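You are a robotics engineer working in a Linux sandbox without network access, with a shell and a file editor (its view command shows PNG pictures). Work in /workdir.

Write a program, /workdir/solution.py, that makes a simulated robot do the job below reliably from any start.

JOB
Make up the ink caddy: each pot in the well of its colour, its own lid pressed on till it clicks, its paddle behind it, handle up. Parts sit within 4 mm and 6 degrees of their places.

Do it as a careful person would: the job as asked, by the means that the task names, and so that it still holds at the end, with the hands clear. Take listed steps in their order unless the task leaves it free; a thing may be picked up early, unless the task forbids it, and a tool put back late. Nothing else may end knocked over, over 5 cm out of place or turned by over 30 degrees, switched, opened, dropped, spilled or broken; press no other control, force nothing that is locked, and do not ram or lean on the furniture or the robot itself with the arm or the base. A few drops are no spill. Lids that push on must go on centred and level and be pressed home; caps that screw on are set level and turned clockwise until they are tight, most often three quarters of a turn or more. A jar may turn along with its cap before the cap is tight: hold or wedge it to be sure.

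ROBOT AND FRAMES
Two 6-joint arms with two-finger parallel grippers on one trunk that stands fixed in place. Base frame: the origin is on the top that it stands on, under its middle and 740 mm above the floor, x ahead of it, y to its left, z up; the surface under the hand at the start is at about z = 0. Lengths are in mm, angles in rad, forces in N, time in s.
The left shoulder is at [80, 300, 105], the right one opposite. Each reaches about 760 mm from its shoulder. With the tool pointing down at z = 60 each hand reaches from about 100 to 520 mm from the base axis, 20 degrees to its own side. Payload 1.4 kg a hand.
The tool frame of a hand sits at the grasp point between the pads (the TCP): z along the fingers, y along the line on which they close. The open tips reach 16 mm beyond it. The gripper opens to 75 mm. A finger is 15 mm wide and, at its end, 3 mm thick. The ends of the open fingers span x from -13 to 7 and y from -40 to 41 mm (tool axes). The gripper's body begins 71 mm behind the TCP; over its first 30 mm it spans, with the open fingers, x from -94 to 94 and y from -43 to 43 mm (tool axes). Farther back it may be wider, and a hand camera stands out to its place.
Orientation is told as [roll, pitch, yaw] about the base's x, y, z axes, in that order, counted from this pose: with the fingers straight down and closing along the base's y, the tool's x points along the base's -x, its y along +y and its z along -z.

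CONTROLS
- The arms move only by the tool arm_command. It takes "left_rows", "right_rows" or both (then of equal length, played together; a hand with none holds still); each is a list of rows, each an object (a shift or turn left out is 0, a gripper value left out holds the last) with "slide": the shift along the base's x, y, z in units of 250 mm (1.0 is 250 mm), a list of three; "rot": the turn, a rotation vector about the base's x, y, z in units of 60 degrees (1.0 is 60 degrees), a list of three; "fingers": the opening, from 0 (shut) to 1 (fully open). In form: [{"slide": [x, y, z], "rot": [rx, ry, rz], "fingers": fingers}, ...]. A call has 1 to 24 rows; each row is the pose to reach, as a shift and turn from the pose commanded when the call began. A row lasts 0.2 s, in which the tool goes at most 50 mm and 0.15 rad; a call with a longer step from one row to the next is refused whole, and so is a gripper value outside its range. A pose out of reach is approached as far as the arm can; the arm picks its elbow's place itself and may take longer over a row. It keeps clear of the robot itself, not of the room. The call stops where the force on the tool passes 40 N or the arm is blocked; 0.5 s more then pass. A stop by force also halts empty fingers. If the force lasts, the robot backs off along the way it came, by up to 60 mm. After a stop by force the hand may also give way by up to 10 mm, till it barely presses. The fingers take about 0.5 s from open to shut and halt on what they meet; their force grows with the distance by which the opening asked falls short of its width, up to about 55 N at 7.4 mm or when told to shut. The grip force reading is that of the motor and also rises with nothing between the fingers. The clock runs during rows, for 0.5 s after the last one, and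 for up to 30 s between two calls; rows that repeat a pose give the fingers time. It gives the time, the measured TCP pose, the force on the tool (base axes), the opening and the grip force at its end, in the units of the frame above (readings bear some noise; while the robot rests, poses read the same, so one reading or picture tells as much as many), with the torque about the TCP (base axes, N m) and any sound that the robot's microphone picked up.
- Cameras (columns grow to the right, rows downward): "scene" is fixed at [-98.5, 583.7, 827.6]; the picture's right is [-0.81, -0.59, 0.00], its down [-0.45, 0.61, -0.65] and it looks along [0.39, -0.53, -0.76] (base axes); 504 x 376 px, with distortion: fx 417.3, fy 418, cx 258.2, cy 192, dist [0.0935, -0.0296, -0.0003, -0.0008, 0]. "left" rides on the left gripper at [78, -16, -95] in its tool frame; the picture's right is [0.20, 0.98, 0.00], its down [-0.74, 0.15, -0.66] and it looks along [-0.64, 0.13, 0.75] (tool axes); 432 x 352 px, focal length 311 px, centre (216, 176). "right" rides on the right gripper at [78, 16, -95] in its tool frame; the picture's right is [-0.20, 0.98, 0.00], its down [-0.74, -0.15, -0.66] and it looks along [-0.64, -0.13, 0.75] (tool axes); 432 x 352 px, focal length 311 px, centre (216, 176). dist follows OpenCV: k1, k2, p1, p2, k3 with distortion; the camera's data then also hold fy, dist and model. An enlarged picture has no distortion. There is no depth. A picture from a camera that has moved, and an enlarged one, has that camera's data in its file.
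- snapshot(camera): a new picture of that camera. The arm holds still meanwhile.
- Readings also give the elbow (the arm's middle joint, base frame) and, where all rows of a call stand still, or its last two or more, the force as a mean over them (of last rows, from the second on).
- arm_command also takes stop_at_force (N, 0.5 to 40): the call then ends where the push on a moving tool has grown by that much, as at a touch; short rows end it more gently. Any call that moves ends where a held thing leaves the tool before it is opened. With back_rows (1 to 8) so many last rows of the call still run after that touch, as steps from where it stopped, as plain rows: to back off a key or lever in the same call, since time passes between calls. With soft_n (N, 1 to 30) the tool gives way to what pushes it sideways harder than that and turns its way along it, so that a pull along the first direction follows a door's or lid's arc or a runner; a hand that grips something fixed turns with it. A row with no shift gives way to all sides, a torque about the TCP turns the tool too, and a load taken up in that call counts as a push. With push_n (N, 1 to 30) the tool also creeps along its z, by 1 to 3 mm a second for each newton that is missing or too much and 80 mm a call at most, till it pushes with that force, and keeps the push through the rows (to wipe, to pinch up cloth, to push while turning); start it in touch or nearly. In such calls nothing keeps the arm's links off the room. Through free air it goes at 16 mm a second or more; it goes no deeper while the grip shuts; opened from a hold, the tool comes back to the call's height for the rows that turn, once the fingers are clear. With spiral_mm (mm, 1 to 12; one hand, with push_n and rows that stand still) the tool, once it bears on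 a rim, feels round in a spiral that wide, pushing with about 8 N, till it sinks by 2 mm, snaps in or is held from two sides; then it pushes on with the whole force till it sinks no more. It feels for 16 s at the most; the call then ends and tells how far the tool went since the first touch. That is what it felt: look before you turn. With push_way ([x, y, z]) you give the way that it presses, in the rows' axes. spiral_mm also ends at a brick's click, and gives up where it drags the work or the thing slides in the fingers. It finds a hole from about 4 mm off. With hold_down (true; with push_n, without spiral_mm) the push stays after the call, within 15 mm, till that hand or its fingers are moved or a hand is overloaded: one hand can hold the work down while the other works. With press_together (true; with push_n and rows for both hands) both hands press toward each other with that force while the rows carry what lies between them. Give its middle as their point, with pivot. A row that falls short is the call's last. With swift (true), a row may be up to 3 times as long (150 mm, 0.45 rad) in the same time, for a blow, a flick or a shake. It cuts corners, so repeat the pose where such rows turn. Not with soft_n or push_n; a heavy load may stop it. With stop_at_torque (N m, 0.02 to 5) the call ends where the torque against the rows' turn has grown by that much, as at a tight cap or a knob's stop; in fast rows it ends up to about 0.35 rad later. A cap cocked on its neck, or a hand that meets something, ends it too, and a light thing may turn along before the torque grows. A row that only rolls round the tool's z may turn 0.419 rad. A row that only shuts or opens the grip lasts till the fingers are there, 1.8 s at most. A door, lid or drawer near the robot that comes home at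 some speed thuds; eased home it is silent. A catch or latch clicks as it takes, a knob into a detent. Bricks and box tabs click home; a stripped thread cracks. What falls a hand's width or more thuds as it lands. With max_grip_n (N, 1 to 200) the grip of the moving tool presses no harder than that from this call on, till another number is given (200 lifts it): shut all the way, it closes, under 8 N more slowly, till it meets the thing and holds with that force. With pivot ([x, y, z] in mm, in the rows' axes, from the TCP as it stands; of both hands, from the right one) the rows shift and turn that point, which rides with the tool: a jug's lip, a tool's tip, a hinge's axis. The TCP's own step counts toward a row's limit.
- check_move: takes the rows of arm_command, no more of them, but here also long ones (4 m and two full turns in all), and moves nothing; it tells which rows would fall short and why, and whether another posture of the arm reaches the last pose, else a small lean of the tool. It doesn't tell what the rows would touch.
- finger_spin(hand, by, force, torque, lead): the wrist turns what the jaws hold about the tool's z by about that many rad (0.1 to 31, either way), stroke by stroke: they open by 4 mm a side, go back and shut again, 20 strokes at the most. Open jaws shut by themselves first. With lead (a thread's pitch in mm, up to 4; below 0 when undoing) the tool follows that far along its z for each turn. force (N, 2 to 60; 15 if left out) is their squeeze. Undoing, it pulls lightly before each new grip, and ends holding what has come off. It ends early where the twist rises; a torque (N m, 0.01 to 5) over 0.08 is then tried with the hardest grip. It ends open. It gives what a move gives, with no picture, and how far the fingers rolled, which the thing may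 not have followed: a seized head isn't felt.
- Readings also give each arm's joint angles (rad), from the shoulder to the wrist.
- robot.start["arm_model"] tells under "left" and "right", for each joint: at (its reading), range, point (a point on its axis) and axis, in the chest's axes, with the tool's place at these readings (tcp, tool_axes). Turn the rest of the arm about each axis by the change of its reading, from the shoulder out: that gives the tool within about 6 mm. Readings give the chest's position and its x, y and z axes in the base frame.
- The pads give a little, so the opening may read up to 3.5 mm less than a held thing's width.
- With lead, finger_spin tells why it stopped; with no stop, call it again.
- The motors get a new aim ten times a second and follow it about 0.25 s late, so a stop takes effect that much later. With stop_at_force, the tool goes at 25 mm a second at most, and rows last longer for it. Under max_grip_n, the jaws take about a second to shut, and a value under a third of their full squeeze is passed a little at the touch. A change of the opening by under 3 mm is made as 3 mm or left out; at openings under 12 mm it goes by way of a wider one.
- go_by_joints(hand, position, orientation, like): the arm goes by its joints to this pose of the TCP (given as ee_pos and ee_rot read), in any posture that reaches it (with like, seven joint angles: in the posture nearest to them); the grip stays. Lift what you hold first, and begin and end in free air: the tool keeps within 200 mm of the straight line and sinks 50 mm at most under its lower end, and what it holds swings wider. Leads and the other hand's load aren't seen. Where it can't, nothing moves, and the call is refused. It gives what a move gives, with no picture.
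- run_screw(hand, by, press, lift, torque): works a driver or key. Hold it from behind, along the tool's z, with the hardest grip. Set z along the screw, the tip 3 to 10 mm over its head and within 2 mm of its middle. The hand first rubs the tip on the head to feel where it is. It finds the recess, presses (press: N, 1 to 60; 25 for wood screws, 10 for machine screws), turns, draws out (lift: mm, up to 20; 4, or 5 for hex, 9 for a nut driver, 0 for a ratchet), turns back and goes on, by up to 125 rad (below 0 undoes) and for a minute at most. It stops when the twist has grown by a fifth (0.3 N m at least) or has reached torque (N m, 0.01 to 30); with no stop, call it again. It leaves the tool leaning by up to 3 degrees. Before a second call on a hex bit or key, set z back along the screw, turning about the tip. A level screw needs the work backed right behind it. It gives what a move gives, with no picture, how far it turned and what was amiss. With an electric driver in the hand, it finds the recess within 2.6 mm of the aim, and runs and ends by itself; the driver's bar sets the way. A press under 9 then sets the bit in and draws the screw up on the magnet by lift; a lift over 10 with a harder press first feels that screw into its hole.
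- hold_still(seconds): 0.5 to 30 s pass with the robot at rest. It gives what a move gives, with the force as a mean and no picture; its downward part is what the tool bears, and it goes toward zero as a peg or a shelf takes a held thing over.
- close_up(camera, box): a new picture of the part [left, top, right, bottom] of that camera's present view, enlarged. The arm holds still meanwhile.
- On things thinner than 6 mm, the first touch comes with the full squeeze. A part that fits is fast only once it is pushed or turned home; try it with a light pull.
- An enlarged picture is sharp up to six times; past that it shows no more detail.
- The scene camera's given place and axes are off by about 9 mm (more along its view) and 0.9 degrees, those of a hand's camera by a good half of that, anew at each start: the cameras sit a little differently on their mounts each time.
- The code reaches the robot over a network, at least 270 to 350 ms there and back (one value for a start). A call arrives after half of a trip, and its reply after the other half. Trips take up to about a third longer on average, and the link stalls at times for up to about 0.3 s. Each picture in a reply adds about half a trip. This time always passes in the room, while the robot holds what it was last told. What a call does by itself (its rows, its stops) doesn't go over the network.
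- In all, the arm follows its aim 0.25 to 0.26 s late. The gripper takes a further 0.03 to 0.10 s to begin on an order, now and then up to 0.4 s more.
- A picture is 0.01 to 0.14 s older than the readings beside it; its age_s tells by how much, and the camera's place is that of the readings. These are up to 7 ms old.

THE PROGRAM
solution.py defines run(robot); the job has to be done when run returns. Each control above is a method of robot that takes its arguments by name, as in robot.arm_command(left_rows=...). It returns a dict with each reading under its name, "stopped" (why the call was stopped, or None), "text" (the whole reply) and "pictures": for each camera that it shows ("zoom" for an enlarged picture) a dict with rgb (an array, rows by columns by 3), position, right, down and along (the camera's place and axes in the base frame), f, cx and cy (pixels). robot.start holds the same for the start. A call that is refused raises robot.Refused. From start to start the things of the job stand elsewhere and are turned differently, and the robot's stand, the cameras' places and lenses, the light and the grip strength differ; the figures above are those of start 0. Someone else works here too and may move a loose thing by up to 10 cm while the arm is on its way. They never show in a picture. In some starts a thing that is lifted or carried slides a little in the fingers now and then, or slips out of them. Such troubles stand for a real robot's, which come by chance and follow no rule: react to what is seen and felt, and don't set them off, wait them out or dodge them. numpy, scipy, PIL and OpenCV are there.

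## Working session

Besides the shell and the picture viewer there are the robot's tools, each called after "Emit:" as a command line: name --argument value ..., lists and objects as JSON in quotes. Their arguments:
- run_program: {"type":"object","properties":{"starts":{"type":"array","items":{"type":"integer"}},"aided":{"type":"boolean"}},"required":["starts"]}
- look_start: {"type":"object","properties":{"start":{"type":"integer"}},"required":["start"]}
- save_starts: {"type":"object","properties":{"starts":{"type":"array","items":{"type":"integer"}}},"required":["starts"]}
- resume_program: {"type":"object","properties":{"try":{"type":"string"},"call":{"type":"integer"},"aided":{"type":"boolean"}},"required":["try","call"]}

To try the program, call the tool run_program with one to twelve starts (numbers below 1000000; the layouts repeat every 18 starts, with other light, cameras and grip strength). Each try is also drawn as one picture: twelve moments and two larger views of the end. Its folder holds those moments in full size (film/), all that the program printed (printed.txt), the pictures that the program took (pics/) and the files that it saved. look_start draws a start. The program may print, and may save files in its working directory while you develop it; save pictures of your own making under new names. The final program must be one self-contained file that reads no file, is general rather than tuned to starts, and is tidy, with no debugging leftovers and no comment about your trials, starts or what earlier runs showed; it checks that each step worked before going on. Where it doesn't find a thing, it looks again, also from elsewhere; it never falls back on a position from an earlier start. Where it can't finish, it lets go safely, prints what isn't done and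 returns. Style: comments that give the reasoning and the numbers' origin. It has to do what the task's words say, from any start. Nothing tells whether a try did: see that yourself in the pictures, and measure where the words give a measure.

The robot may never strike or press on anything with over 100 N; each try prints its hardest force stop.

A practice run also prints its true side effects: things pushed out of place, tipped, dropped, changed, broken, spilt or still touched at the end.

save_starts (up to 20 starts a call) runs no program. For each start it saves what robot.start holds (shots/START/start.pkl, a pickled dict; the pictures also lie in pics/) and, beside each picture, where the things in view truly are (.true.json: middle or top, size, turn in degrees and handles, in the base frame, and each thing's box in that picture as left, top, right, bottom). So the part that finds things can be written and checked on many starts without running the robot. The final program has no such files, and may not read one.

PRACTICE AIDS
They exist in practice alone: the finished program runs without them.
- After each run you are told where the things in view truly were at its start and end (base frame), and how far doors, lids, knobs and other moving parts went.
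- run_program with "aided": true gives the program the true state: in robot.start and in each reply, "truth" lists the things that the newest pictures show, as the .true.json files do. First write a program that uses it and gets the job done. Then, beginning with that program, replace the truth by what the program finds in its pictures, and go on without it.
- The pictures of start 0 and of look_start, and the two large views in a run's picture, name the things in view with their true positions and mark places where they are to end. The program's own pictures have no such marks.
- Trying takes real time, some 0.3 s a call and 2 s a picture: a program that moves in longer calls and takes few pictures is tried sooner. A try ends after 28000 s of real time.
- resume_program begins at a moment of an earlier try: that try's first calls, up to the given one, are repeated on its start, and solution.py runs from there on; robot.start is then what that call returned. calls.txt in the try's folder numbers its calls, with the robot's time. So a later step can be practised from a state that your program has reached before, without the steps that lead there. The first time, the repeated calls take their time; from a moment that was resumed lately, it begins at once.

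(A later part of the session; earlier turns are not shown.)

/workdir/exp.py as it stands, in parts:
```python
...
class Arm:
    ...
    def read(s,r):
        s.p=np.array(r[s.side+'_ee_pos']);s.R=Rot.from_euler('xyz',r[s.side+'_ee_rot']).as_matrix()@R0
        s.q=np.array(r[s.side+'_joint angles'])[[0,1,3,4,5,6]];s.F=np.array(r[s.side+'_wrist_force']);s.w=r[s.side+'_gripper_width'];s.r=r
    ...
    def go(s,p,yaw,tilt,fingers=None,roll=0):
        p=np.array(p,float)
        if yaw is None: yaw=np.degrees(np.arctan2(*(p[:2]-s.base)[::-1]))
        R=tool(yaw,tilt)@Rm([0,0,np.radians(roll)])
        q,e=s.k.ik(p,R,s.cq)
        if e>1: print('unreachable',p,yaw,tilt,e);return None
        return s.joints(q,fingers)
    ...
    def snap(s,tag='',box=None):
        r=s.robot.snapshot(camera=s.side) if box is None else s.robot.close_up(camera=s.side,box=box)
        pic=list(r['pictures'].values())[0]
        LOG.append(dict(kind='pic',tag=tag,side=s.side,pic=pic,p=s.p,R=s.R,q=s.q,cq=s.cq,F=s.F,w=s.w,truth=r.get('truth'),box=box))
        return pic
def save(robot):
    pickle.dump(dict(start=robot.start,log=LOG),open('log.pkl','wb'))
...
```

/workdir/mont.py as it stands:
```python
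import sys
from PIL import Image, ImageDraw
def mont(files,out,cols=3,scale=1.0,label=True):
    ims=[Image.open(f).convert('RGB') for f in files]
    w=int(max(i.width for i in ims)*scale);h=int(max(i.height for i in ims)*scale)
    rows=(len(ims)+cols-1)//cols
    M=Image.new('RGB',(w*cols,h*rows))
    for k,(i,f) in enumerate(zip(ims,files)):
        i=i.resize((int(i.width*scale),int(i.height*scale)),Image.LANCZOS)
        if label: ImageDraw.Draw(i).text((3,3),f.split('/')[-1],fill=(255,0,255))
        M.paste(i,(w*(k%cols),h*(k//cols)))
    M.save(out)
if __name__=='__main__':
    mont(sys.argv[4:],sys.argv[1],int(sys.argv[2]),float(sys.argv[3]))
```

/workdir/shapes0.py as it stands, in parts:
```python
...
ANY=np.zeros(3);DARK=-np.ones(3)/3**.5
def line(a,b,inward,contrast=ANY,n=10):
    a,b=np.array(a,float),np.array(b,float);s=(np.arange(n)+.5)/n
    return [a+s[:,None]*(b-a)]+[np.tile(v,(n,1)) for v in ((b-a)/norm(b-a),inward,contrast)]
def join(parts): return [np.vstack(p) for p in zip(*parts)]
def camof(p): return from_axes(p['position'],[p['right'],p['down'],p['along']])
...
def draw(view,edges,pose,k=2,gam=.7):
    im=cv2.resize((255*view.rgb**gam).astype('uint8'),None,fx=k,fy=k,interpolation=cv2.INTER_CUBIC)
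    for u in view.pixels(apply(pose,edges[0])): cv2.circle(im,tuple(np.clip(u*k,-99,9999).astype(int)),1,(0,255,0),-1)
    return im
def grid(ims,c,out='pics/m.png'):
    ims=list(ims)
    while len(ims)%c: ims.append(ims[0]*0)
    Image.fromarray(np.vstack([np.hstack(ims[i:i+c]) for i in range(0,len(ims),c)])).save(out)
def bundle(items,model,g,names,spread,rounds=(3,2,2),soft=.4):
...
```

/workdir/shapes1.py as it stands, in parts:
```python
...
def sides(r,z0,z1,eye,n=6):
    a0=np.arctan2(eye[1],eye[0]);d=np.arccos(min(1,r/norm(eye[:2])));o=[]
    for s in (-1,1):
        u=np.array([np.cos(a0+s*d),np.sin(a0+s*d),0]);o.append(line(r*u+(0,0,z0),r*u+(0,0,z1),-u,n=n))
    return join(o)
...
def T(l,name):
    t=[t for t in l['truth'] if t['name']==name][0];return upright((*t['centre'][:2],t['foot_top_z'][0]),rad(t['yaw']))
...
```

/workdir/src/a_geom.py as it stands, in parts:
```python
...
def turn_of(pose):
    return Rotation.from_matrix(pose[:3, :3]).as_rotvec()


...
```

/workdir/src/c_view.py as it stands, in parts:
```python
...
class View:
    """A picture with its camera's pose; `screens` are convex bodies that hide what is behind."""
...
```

View /workdir/pics/m.png

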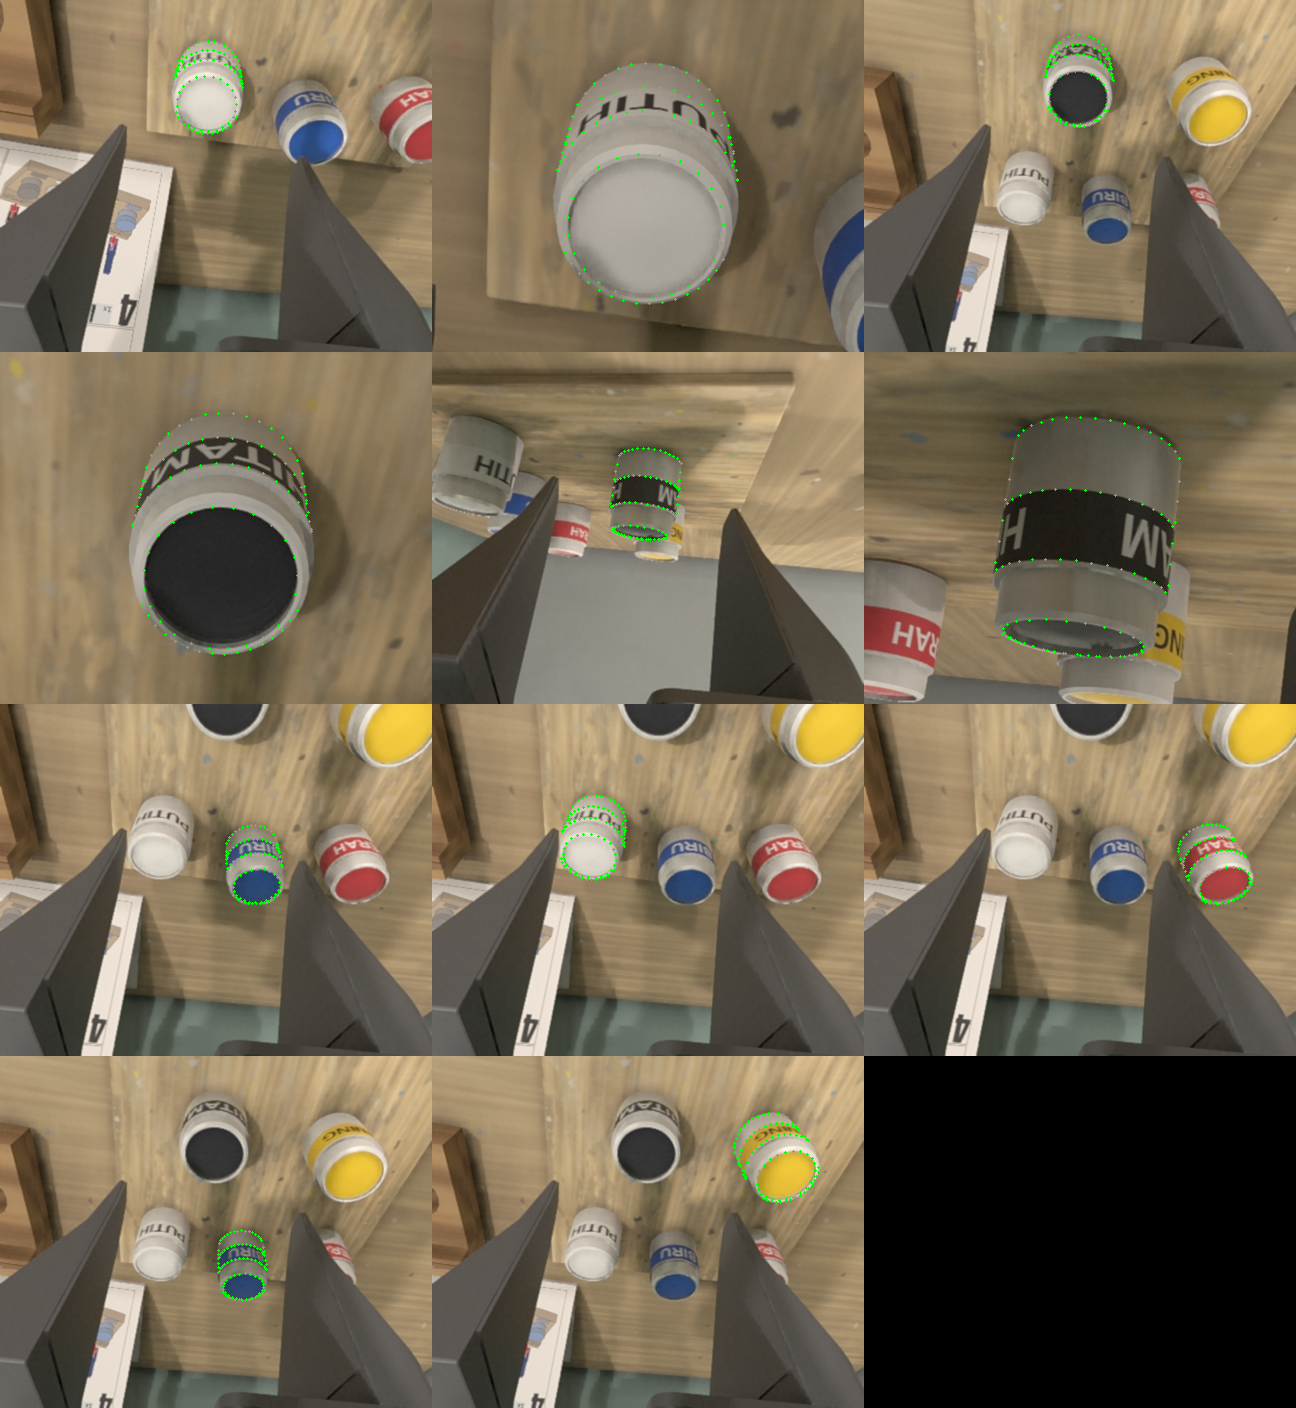

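```bash
cd /workdir; python3 - <<'EOF'
from PIL import Image
import numpy as np
P='runs/006_start3/pics/'
def c(n,box,k=3):
    im=Image.open(P+n).convert('RGB').crop(box);im=im.resize((im.width*k,im.height*k),Image.BICUBIC)
    return (255*(np.array(im)/255)**.65).astype('uint8')
a=c('019_zoom.png',(110,50,340,320));b=c('009_zoom.png',(105,45,335,315))
Image.fromarray(np.hstack([a,b])).save('pics/m.png')
EOF
```

```text
(no output)
```

View /workdir/pics/m.png

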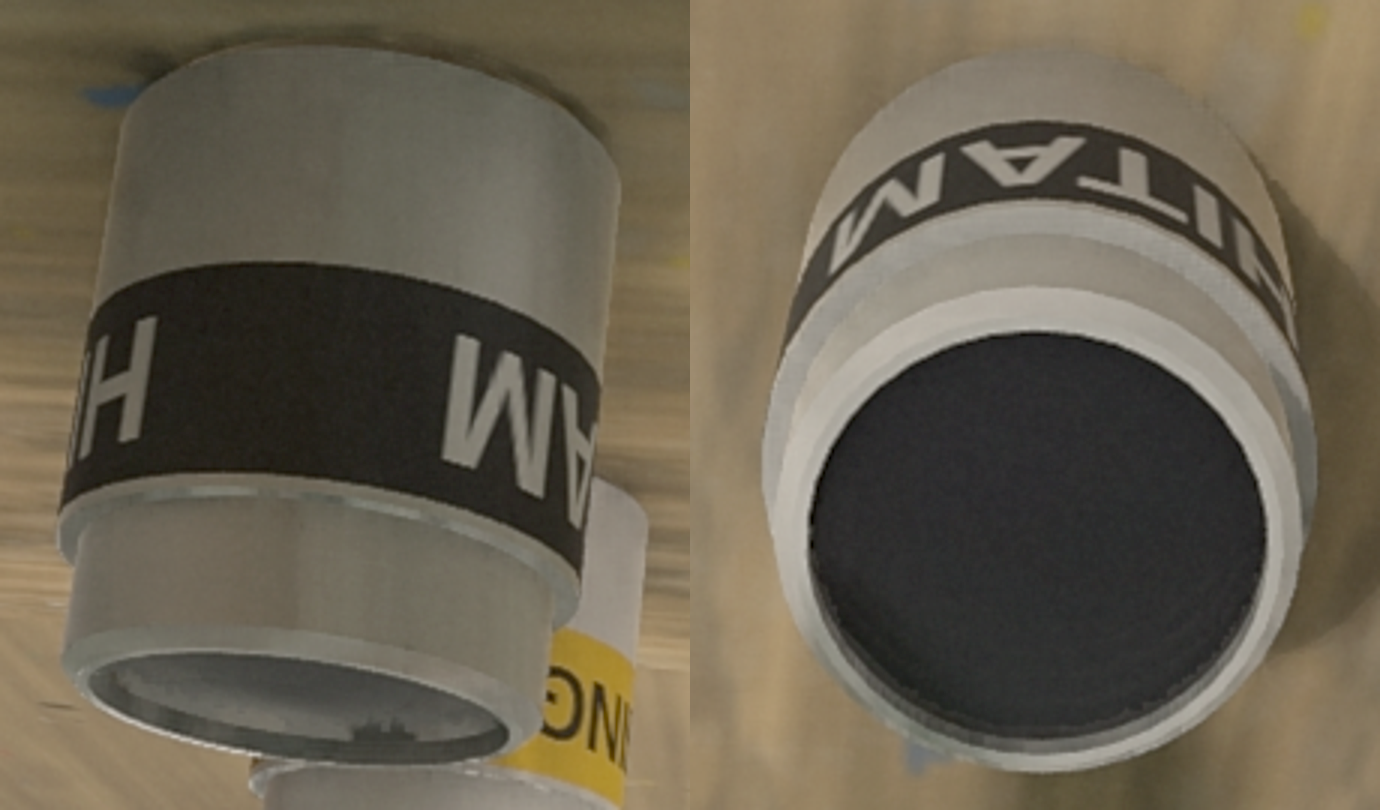

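```bash
cd /workdir; cat > shapes2.py <<'EOF'
exec(open('/workdir/shapes1.py').read().split("if __name__")[0])
def hoop(r,z,eye,keep,n=40,contrast=ANY):
    a=np.arctan2(eye[1],eye[0])+2*np.pi*(np.arange(n)+.5)/n
    u=np.c_[np.cos(a),np.sin(a),0*a];k=keep(u@eye)
    return [v[k] for v in (r*u+(0,0,z),np.cross(UP,u),-u,np.tile(contrast,(n,1)))]
def facing(p,q,eye):  # profile runs upward on the outside
    return lambda d:(q[1]-p[1])*(d-p[0])-(q[0]-p[0])*(eye[2]-p[1])>0
def outline(prof,ref,eye):
    o=[]
    for i in range(1,len(prof)-1):
        f1,f2=facing(ref[i-1],ref[i],eye),facing(ref[i],ref[i+1],eye)
        o.append(hoop(*prof[i],eye,lambda d:f1(d)!=f2(d)))
    return join(o)
def pot(g,eye,arg):
    return join([hoop(g['ri'],52,eye,lambda d:d>0),hoop(g['rif'],g['zif'],eye,lambda d:d<0),
      outline([(g['rn'],40),(g['rn'],52-g['c']),(g['rn']-g['c'],52),(0,52)],[(20.5,40),(20.5,50.8),(19.3,52),(0,52)],eye),
      hoop(g['rb'],g['b0'],eye,lambda d:d>30),hoop(g['rb'],g['b1'],eye,lambda d:d>30),sides(22.5,3,38,eye),hoop(22.5,g['zf'],eye,lambda d:d>30)])
def lid(g,eye,arg):
    return join([outline([(25,0),(25,14-g['c']),(25-g['c'],14),(0,14)],[(25,0),(25,12.8),(23.8,14),(0,14)],eye),hoop(g['rf'],g['zf'],eye,lambda d:d>25),sides(25,1,12,eye,3)])
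def coarse(v,model,P,r=20):
    best=(0,None)
    for dx in range(-r,r+1,4):
        for dy in range(-r,r+1,4):
            Q=P.copy();Q[:3,3]+=v.camera[:3,0]*dx+v.camera[:3,1]*dy
            f=Fit([v],model,Q,np.array([5,5,5,.03,.03,1e-4]),reach=3)
            if f.count>best[0]: best=(f.count,f.pose)
    return best
if __name__=='__main__':
    items=pickle.load(open('potitems.pkl','rb'))
    g=dict(ri=18,rif=18,zif=51.5,rn=20.5,c=1.2,rb=22.6,b0=21,b1=38.7,zf=1.5)
    bundle(items,pot,g,list(g),np.array([5,5,5,.03,.03,.001]),rounds=(4,3,2,2))
    items=[];g=dict(c=1.2,rf=25,zf=0.)
    L2=pickle.load(open('runs/005_start3/log.pkl','rb'))['log']
    print([(i,l['tag'],l['side']) for i,l in enumerate(L2) if l['kind']=='pic'])
    for i,name in ((70,'black'),(71,'black'),(70,'red'),(70,'blue'),(70,'white'),(70,'yellow'),(65,'blue'),(65,'white'),(65,'yellow')):
        l=log[i];v=View(l['pic'],camof(l['pic']))
        try: P=T(l,name+' pot lid')
        except IndexError: continue
        b=coarse(v,lambda e:lid(g,e,None),P,12);print(i,name,b[0],b[1][:3,3]-P[:3,3])
        if b[0]>28: items.append(dict(view=v,pose=b[1],guess=b[1]))
    bundle(items,lid,g,list(g),np.array([3,3,3,.03,.03,.001]),rounds=(4,3,2,2))
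    grid([draw(it['view'],lid(g,it['eye'],None),it['pose'],1) for it in items],3)
EOF
time python3 shapes2.py
```

```text
{'ri': 17.77, 'rif': 17.8, 'zif': 52.21, 'rn': 20.53, 'c': 2.02, 'rb': 22.54, 'b0': 20.98, 'b1': 38.68, 'zf': 1.83} med 0.22
{'ri': 17.77, 'rif': 17.76, 'zif': 52.17, 'rn': 20.61, 'c': 2.42, 'rb': 22.52, 'b0': 20.95, 'b1': 38.71, 'zf': 1.86} med 0.19
{'ri': 17.79, 'rif': 17.74, 'zif': 52.19, 'rn': 20.59, 'c': 2.32, 'rb': 22.51, 'b0': 20.93, 'b1': 38.71, 'zf': 1.85} med 0.18
{'ri': 17.79, 'rif': 17.75, 'zif': 52.18, 'rn': 20.62, 'c': 2.38, 'rb': 22.49, 'b0': 20.92, 'b1': 38.69, 'zf': 1.87} med 0.18
[(2, 'home', 'left'), (4, 'board', 'left'), (6, 'board', 'left'), (8, 'board', 'left'), (10, 'caddy', 'left'), (12, 'caddy', 'left'), (14, 'caddy', 'left'), (16, 'caddy', 'left'), (18, 'caddy', 'left'), (20, 'caddy', 'left'), (22, 'caddy', 'left'), (24, 'caddy', 'left'), (26, 'caddy', 'left'), (28, 'caddy', 'left'), (30, 'caddy', 'left'), (35, 'home', 'right'), (37, 'board', 'right'), (39, 'board', 'right'), (41, 'board', 'right'), (43, 'caddy', 'right'), (45, 'caddy', 'right'), (47, 'caddy', 'right'), (49, 'caddy', 'right'), (51, 'caddy', 'right'), (53, 'caddy', 'right'), (55, 'caddy', 'right'), (57, 'caddy', 'right'), (59, 'caddy', 'right'), (61, 'caddy', 'right'), (63, 'caddy', 'right')]
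70 black 39 [ 2.16 -3.64 -3.27]
71 black 39 [ 2.   -3.79 -3.11]
70 red 41 [ 8.38 -3.81 -1.94]
70 blue 33 [-1.89 -9.44 -1.65]
70 white 36 [ 3.25 -9.61  0.03]
70 yellow 20 [  4.78 -14.08   3.94]
65 blue 26 [6.43 3.55 1.91]
65 white 37 [12.79  3.41  2.73]
65 yellow 34 [17.6  -0.1   5.37]
{'c': 1.65, 'rf': 25.07, 'zf': -1.02} med 0.12
{'c': 1.86, 'rf': 24.99, 'zf': -1.45} med 0.09
{'c': 1.64, 'rf': 25.09, 'zf': -0.97} med 0.09
{'c': 1.8, 'rf': 25.08, 'zf': -1.16} med 0.1
real	0m8.995s
user	0m9.091s
sys	0m0.092s
```

View /workdir/pics/m.png

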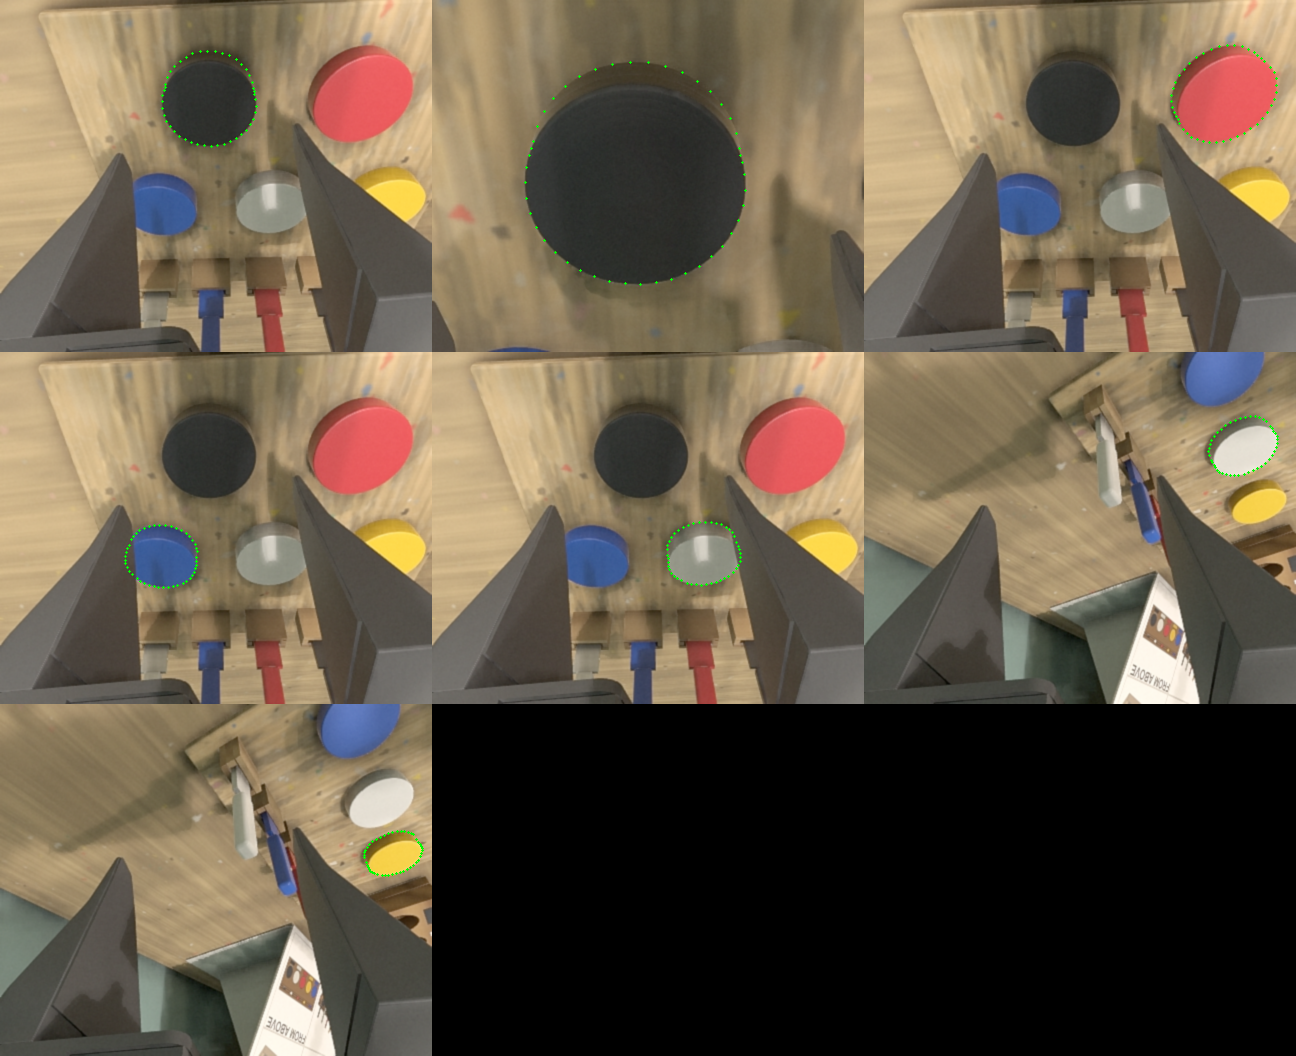

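```bash
cd /workdir; python3 - <<'EOF'
from PIL import Image
import numpy as np
P='runs/006_start3/pics/'
def c(n,box,k=3):
    im=Image.open(P+n).convert('RGB').crop(box);im=im.resize((im.width*k,im.height*k),Image.BICUBIC)
    return (255*(np.array(im)/255)**.65).astype('uint8')
a=c('071_zoom.png',(130,50,260,340));b=c('075_zoom.png',(130,50,260,340));d=c('080_zoom.png',(140,40,330,330))
Image.fromarray(np.hstack([a,b,d])).save('pics/m.png')
EOF
```

```text
(no output)
```

View /workdir/pics/m.png

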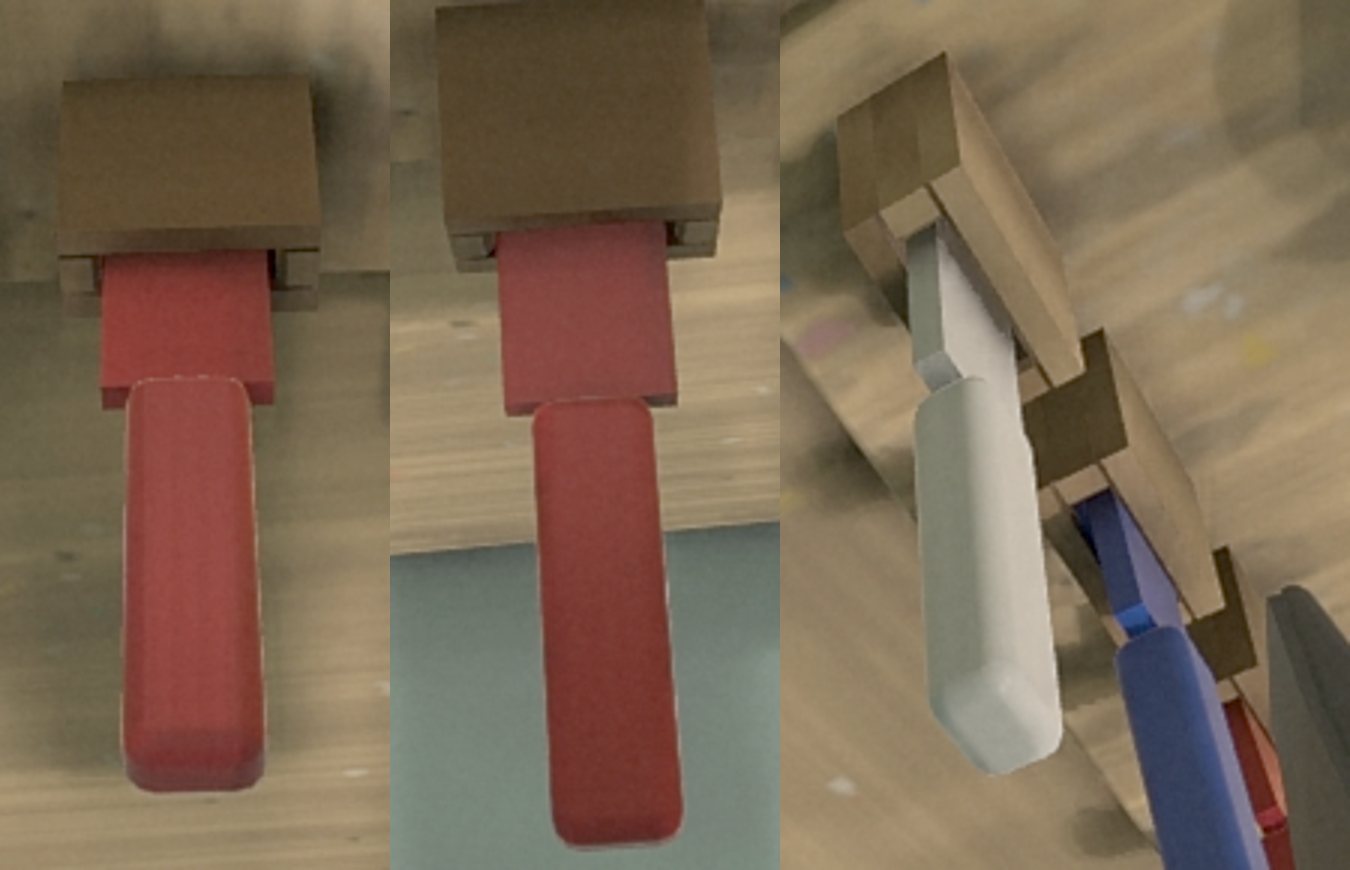

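```bash
cd /workdir; cat > shapes3.py <<'EOF'
exec(open('/workdir/shapes2.py').read().split("if __name__")[0])
import itertools
def block(half,z0,z1,rnd,eye,eye0,skip=(),n=(4,2,8)):
    c=np.array([0,0,(z0+z1)/2]);h=np.array([*half,(z1-z0)/2])-rnd;o=[]
    c0,h0=eye0
    for k in range(3):
        i,j=(k+1)%3,(k+2)%3
        for si,sj in itertools.product((-1,1),repeat=2):
            if (si*(eye[i]-c0[i])>h0[i])==(sj*(eye[j]-c0[j])>h0[j]): continue
            m=np.zeros(3);m[i]=si*h[i];m[j]=sj*h[j];e=np.eye(3)[k]
            if k!=2 and np.sign(m[2]) in skip: continue
            out=np.cross(e,eye-c-m);out/=norm(out);out*=np.sign(out@m)
            o.append(line(c+m+rnd*out-.9*h[k]*e,c+m+rnd*out+.9*h[k]*e,-out,n=n[k]))
    return join(o)
def paddle(g,eye,arg):
    s=np.sign(eye[1])
    return join([block((10,g['t']),32,g['zb'],0,eye,(np.array([0,0,40]),np.array([10,2,10])),skip=(-1,1),n=(4,2,5)),
      block((g['w'],5),g['zb']+2,100,g['r'],eye,(np.array([0,0,75]),np.array([4,2.5,22.5])),skip=(-1,))]+
      [line((a*7.8,-s*g['t'],g['zb']),(a*9.6,-s*g['t'],g['zb']),-UP,n=2) for a in (-1,1)])
if __name__=='__main__':
    g=dict(t=2,zb=50,w=6.5,r=2.5);items=[];ims=[]
    for i,name in ((58,'red'),(59,'red'),(61,'red'),(62,'red'),(65,'white'),(66,'white'),(66,'blue'),(59,'blue')):
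        l=log[i];v=View(l['pic'],camof(l['pic']))
        P=T(l,name+' ink paddle')
        best=(0,None)
        for dx in range(-21,22,3):
          for dy in range(-12,13,3):
            Q=P.copy();Q[:3,3]+=v.camera[:3,0]*dx+v.camera[:3,1]*dy
            f=Fit([v],lambda e:paddle(g,e,None),Q,np.array([5,5,5,.06,.06,.06]),reach=3)
            if f.count>best[0]: best=(f.count,f.pose)
        b=best;print(i,name,b[0],b[1][:3,3]-P[:3,3],np.degrees(turn_of(inv(P)@b[1])))
        items.append(dict(view=v,pose=b[1],guess=b[1]))
    bundle(items,paddle,g,list(g),np.array([3,3,3,.05,.05,.05]),rounds=(4,3,2,2))
    grid([draw(it['view'],paddle(g,it['eye'],None),it['pose'],1) for it in items],3)
EOF
time python3 shapes3.py
```

```text
Traceback (most recent call last):
  File "/workdir/shapes3.py", line 1, in <module>
    exec(open('/workdir/shapes2.py').read().split("if __name__")[0])
    ~~~~^^^^^^^^^^^^^^^^^^^^^^^^^^^^^^^^^^^^^^^^^^^^^^^^^^^^^^^^^^^^
  File "<string>", line 1
    exec(open('/workdir/shapes1.py').read().split("
                                                  ^
SyntaxError: unterminated string literal (detected at line 1)

real	0m0.029s
user	0m0.025s
sys	0m0.004s
```

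View /workdir/pics/m.png

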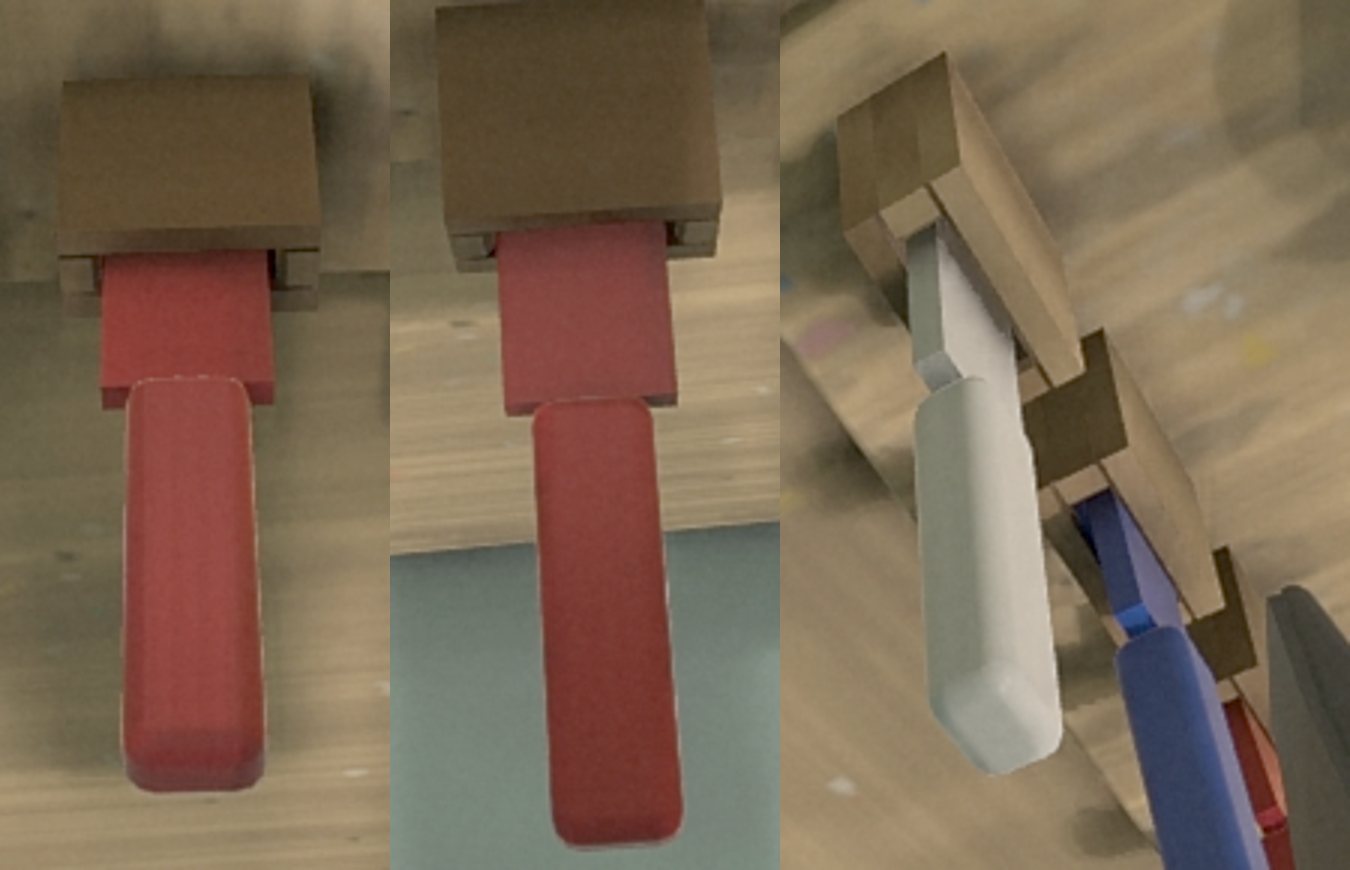

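```bash
cd /workdir; sed -i '1s/.*/from shapes1 import */' shapes2.py; sed -i '1s/.*/from shapes2 import */' shapes3.py; time python3 shapes3.py
```

```text
58 red 33 [-0.54 -6.16 -2.27] [-0.82  1.28 -2.03]
59 red 30 [ 0.29 -6.   -1.82] [ 0.37  1.41 -1.56]
61 red 33 [ 3.64 -3.98  0.59] [0.18 2.81 2.05]
62 red 32 [ 4.84 -4.14  0.4 ] [1.06 2.73 3.59]
65 white 32 [ 3.45 -0.24 -3.54] [-1.51  0.84 -2.45]
66 white 30 [ 2.8  -1.33 -0.17] [-1.66  0.8  -3.87]
66 blue 24 [ 8.26 -3.71 -2.44] [ 0.39 -3.32 -1.67]
59 blue 22 [-4.   -4.23 -3.62] [1.25 1.8  2.57]
{'t': 2.16, 'zb': 50.13, 'w': 6.79, 'r': 2.81} med 0.14
{'t': 2.13, 'zb': 50.15, 'w': 6.82, 'r': 2.81} med 0.13
{'t': 2.11, 'zb': 49.72, 'w': 6.8, 'r': 2.87} med 0.11
{'t': 2.13, 'zb': 49.73, 'w': 6.79, 'r': 2.79} med 0.11
real	0m12.773s
user	0m12.890s
sys	0m0.071s
```

View /workdir/pics/m.png

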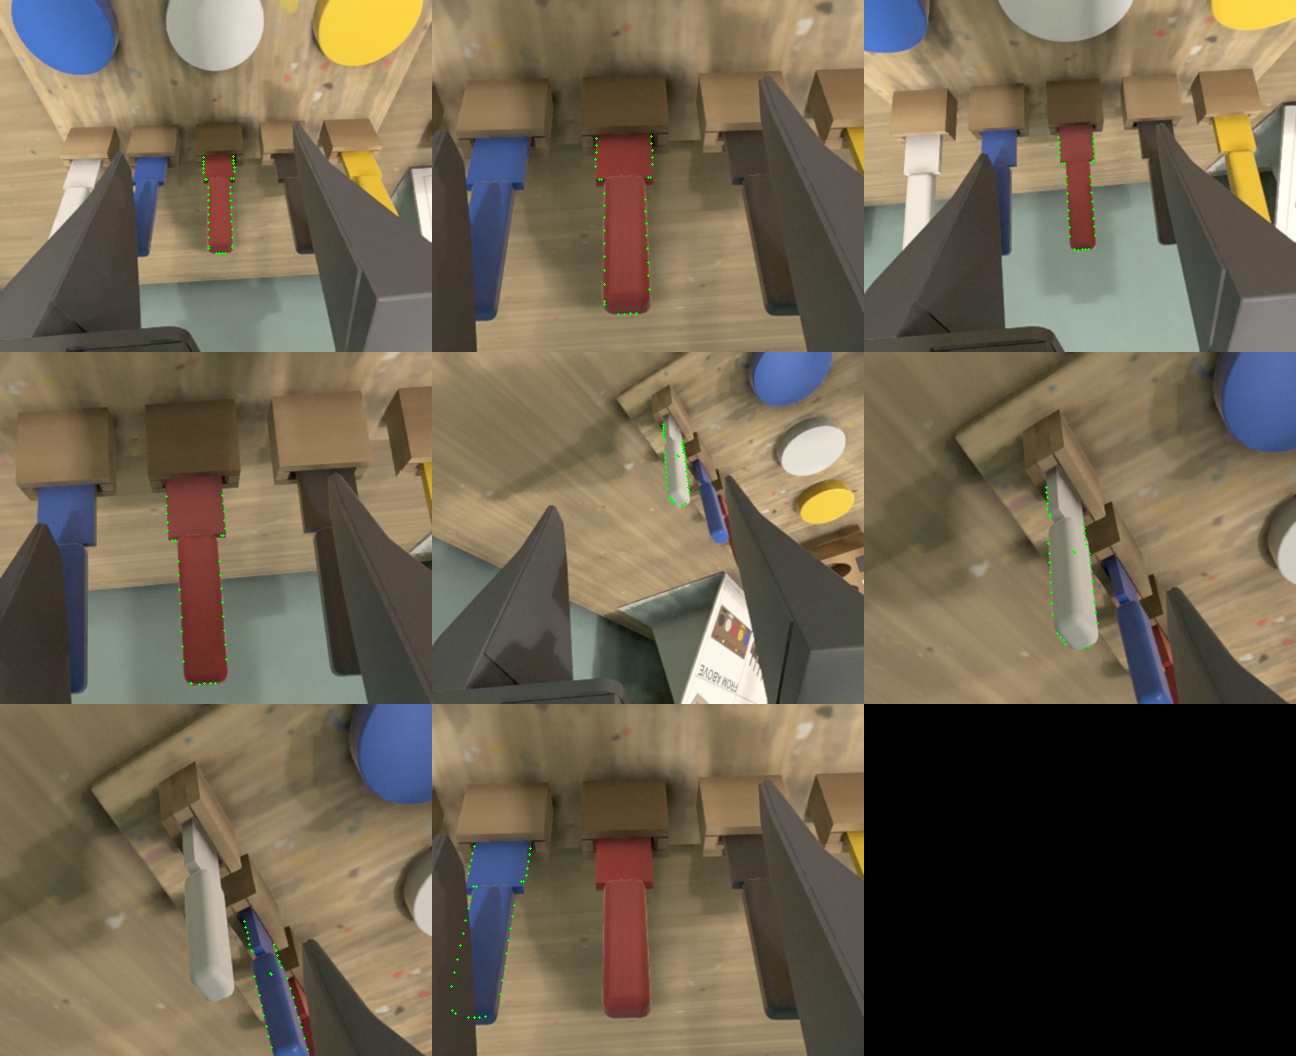

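```bash
cd /workdir; ls runs/006_start3/film runs/007_start3/pics runs/008_start3/pics runs/009_start13/pics | head -60; cat fing0.py | head -40
```

```text
runs/006_start3/film:
00_0s.png
01_12s.png
02_17s.png
03_29s.png
04_41s.png
05_52s.png
06_57s.png
07_68s.png
08_82s.png
09_93s.png
10_99s.png
11_104s.png

runs/007_start3/pics:
000_left.json
000_left.png
000_right.json
000_right.png
000_scene.json
000_scene.png

runs/008_start3/pics:
000_left.json
000_left.png
000_right.json
000_right.png
000_scene.json
000_scene.png

runs/009_start13/pics:
000_left.json
000_left.png
000_right.json
000_right.png
000_scene.json
000_scene.png
010_right.json
010_right.png
011_zoom.json
011_zoom.png
014_right.json
014_right.png
015_zoom.json
015_zoom.png
018_right.json
018_right.png
019_zoom.json
019_zoom.png
from shapes0 import *
g=dict(x0=7,x1=-7,t0=3,t1=3.5,kz=0,kx=8,ox=9,oy=15,px=-31)
def fingers(g,eye,w):
    P=[]
    for s in (1,-1):
        y=lambda t:s*(w/2+t)
        P+=[line((g['x0'],y(g['t0']),14.5),(g['kx'],y(g['t1']),g['kz']+2),(0,-s,0),DARK,8),
            line((g['ox'],y(g['oy']),-25),(g['kx'],y(g['t1']+1),g['kz']-2),(0,-s,0),DARK,10),
            line((g['x0'],y(.8),16),(g['x0'],y(2.2),16),(0,0,-1),DARK,3),
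            line((4,y(0),16),(-4,y(0),16),(0,s,0),DARK,5),
            line((g['x1']-1.4,y(0),14),(g['px'],y(0),-20),(0,s,0),DARK,12)]
    return join(P)
items=[];Ms={'left':[],'right':[]}
for s in range(18):
    st=pickle.load(open(f'shots/{s}/start.pkl','rb'))
    for side in ('left','right'):
        p=st['pictures'][side];M=inv(toolof(st,side))@camof(p);Ms[side].append(np.r_[M[:3,3],M[:3,2],M[:3,0]])
        v=View(p,M);w=st[side+'_gripper_width'];E=fingers(g,None,w)
        best=None
        for dx in (-5,0,5):
          for dy in (-5,0,5):
            F=Fit([v],lambda e:E,frame((dx,dy,0)),[8,8,8,.01,.01,.01],4)
            if best is None or F.count>best.count: best=F
        if best.share>.45: items.append(dict(view=v,pose=best.pose,guess=np.eye(4),arg=w))
for side in Ms: print(np.mean(Ms[side],0).round(4).tolist(),np.std(Ms[side],0).round(4).tolist())
print(len(items))
sp=np.array([4,4,4,.006,.006,.006])
bundle(items,fingers,g,['x1','t0','t1','kx','ox','oy','px'],sp,(4,3,2,2))
T=np.array([it['pose'][:3,3] for it in items]);print(T.mean(0),T.std(0))
grid([draw(it['view'],fingers(g,None,it['arg']),it['pose'],3)[250:800,150:1100] for it in items[:4]],2)
```

```bash
cd /workdir; cat > solution.py <<'EOF'
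import sys
sys.path.insert(0,'/workdir')
from exp import *
def run(robot):
    L=Arm(robot,'left');R=Arm(robot,'right')
    L.line([0,0,30]);R.line([0,0,30])
    R.go([260,-40,110],20,0,fingers=1.0)
    L.go([230,190,60],-90,40)
    L.snap('g');robot.close_up(camera='scene',box=[230,90,400,230])
    R.go([260,-40,110],0,0,fingers=0.4);L.snap('g');robot.close_up(camera='scene',box=[230,90,400,230])
    R.go([260,-40,110],90,0,fingers=0.4);L.snap('g');robot.close_up(camera='scene',box=[230,90,400,230])
    R.go([260,-40,110],90,0,fingers=1.0);L.snap('g');robot.close_up(camera='scene',box=[230,90,400,230])
    save(robot)
EOF
```

```text
(no output)
```

Emit:
run_program --starts '[3]'

```text
start 3: the program ran to its end; ended at 21 s after 15 calls; force stops 0; side effects: none; picture: runs/010_start3/film.png
truly, at the start (base frame, mm): ink caddy middle [369.0, 6.0, 25.0], turned -92.0 degrees; blue ink pot middle [405.0, 357.0, 35.0], turned -90.0 degrees; blue ink paddle middle [392.0, -366.0, 59.0], turned -95.0 degrees; yellow ink pot middle [285.0, 403.0, 35.0], turned -90.0 degrees; yellow ink paddle middle [405.0, -229.0, 59.0], turned -95.0 degrees; red ink pot middle [391.0, 432.0, 35.0], turned -90.0 degrees; red ink paddle middle [396.0, -320.0, 59.0], turned -95.0 degrees; white ink pot middle [389.0, 282.0, 35.0], turned -90.0 degrees; white ink paddle middle [391.0, -412.0, 59.0], turned -95.0 degrees; black ink pot middle [285.0, 313.0, 35.0], turned -90.0 degrees; black ink paddle middle [401.0, -274.0, 59.0], turned -95.0 degrees; blue pot lid middle [308.0, -390.0, 16.0], turned -95.0 degrees; yellow pot lid middle [323.0, -235.0, 16.0], turned -95.0 degrees; red pot lid middle [239.0, -266.0, 16.0], turned -95.0 degrees; white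 pot lid middle [315.0, -313.0, 16.0], turned -95.0 degrees; black pot lid middle [232.0, -345.0, 16.0], turned -95.0 degrees
truly, at the end (base frame, mm): ink caddy middle [369.0, 6.0, 25.0], turned -92.0 degrees; blue ink pot middle [405.0, 357.0, 35.0], turned -90.0 degrees; blue ink paddle middle [392.0, -366.0, 59.0], turned -95.0 degrees; yellow ink paddle middle [405.0, -229.0, 59.0], turned -95.0 degrees; red ink pot middle [391.0, 432.0, 35.0], turned -90.0 degrees; red ink paddle middle [395.0, -321.0, 59.0], turned -95.0 degrees; white ink pot middle [389.0, 282.0, 35.0], turned -90.0 degrees; white ink paddle middle [391.0, -412.0, 59.0], turned -95.0 degrees; black ink pot middle [285.0, 313.0, 35.0], turned -90.0 degrees; black ink paddle middle [401.0, -274.0, 59.0], turned -95.0 degrees; blue pot lid middle [308.0, -390.0, 16.0], turned -95.0 degrees; yellow pot lid middle [323.0, -235.0, 16.0], turned -95.0 degrees; red pot lid middle [239.0, -266.0, 16.0], turned -95.0 degrees; white pot lid middle [315.0, -313.0, 16.0], turned -95.0 degrees; black pot lid middle [232.0, -345.0, 16.0], turned -95.0 degrees; pot board middle [330.0, 357.0, 5.0], turned -90.0 degrees
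   >> right hand out of reach, approached as far as the arm can: row 2 (row 2: joint 4 at its end (1 is at the shoulder); short by 7.0 mm and 0.0 rad)
```

```bash
cd /workdir; P=runs/010_start3/pics; ls $P | grep png; python3 mont.py pics/m.png 4 1 $(ls $P/*left.png | tail -4) $P/*zoom.png
```

```text
000_left.png
000_right.png
000_scene.png
006_left.png
007_zoom.png
010_left.png
011_zoom.png
014_left.png
015_zoom.png
017_left.png
018_zoom.png
```

View /workdir/pics/m.png

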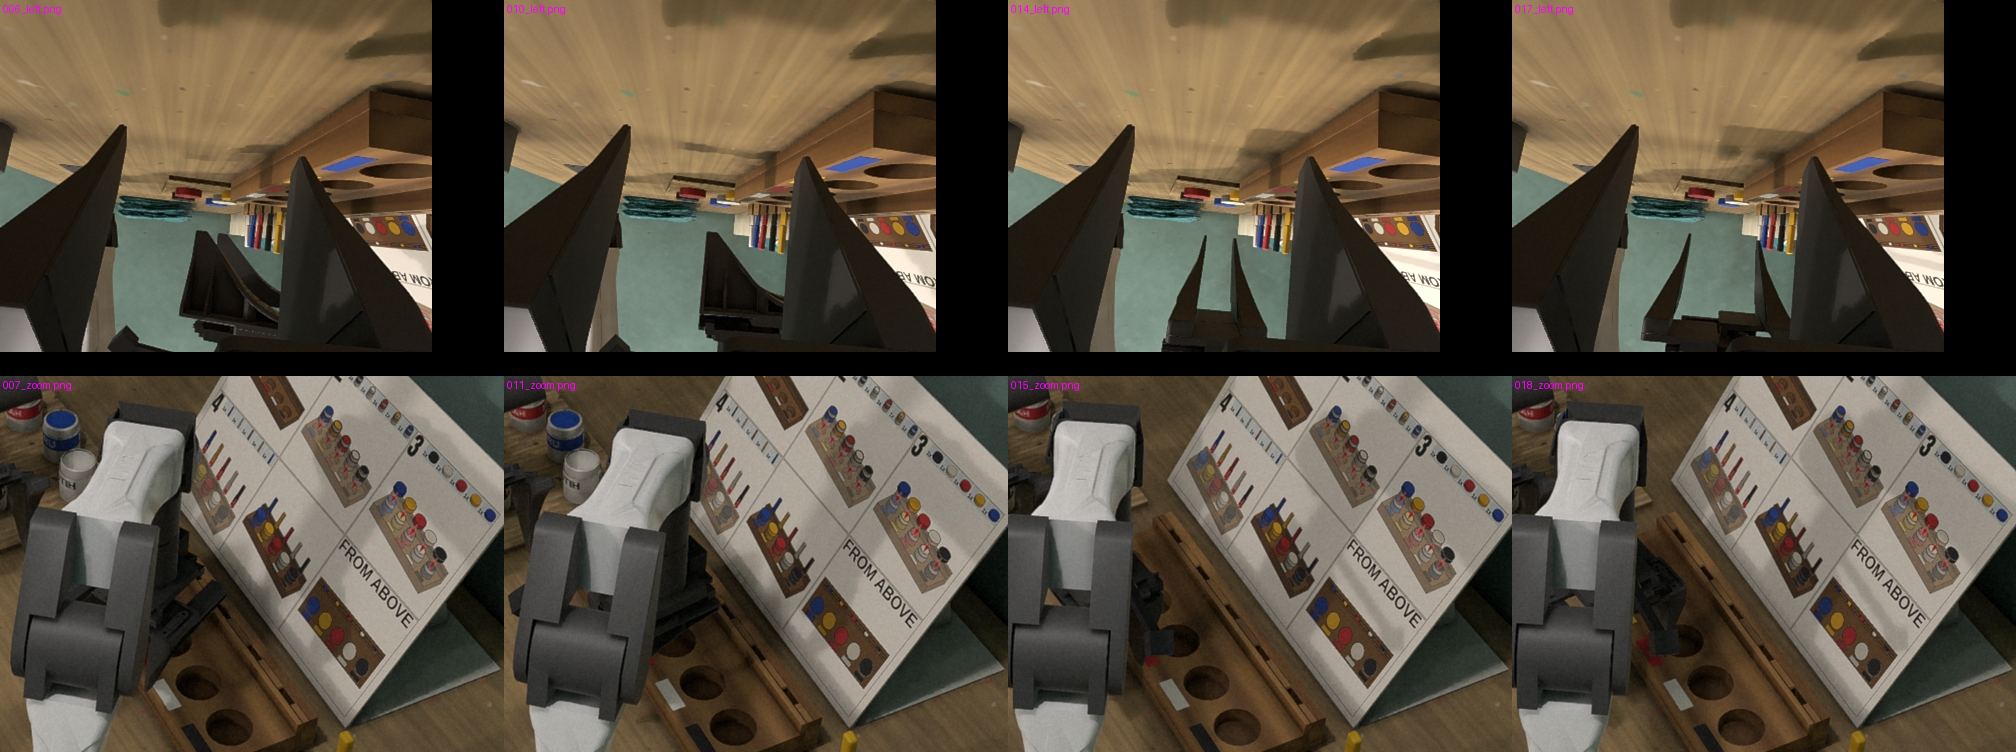

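```bash
cd /workdir; python3 - <<'EOF'
from PIL import Image
import numpy as np,pickle
P='runs/010_start3/pics/'
def c(n,box,k=4):
    im=Image.open(P+n).convert('RGB').crop(box);im=im.resize((im.width*k,im.height*k),Image.BICUBIC)
    return (255*(np.array(im)/255)**.5).astype('uint8')
Image.fromarray(np.hstack([c('010_left.png',(170,220,300,352)),c('014_left.png',(145,220,275,352)),c('017_left.png',(125,220,285,352))])).save('pics/m.png')
L=pickle.load(open('runs/010_start3/log.pkl','rb'))['log']
print([l['pic']['position'] for l in L if l['kind']=='pic'])
EOF
```

```text
[array([214.9, 312.5,  85.5]), array([214.8, 312.5,  85.4]), array([214.6, 312.4,  85.2]), array([214.5, 312.4,  85.1])]
```

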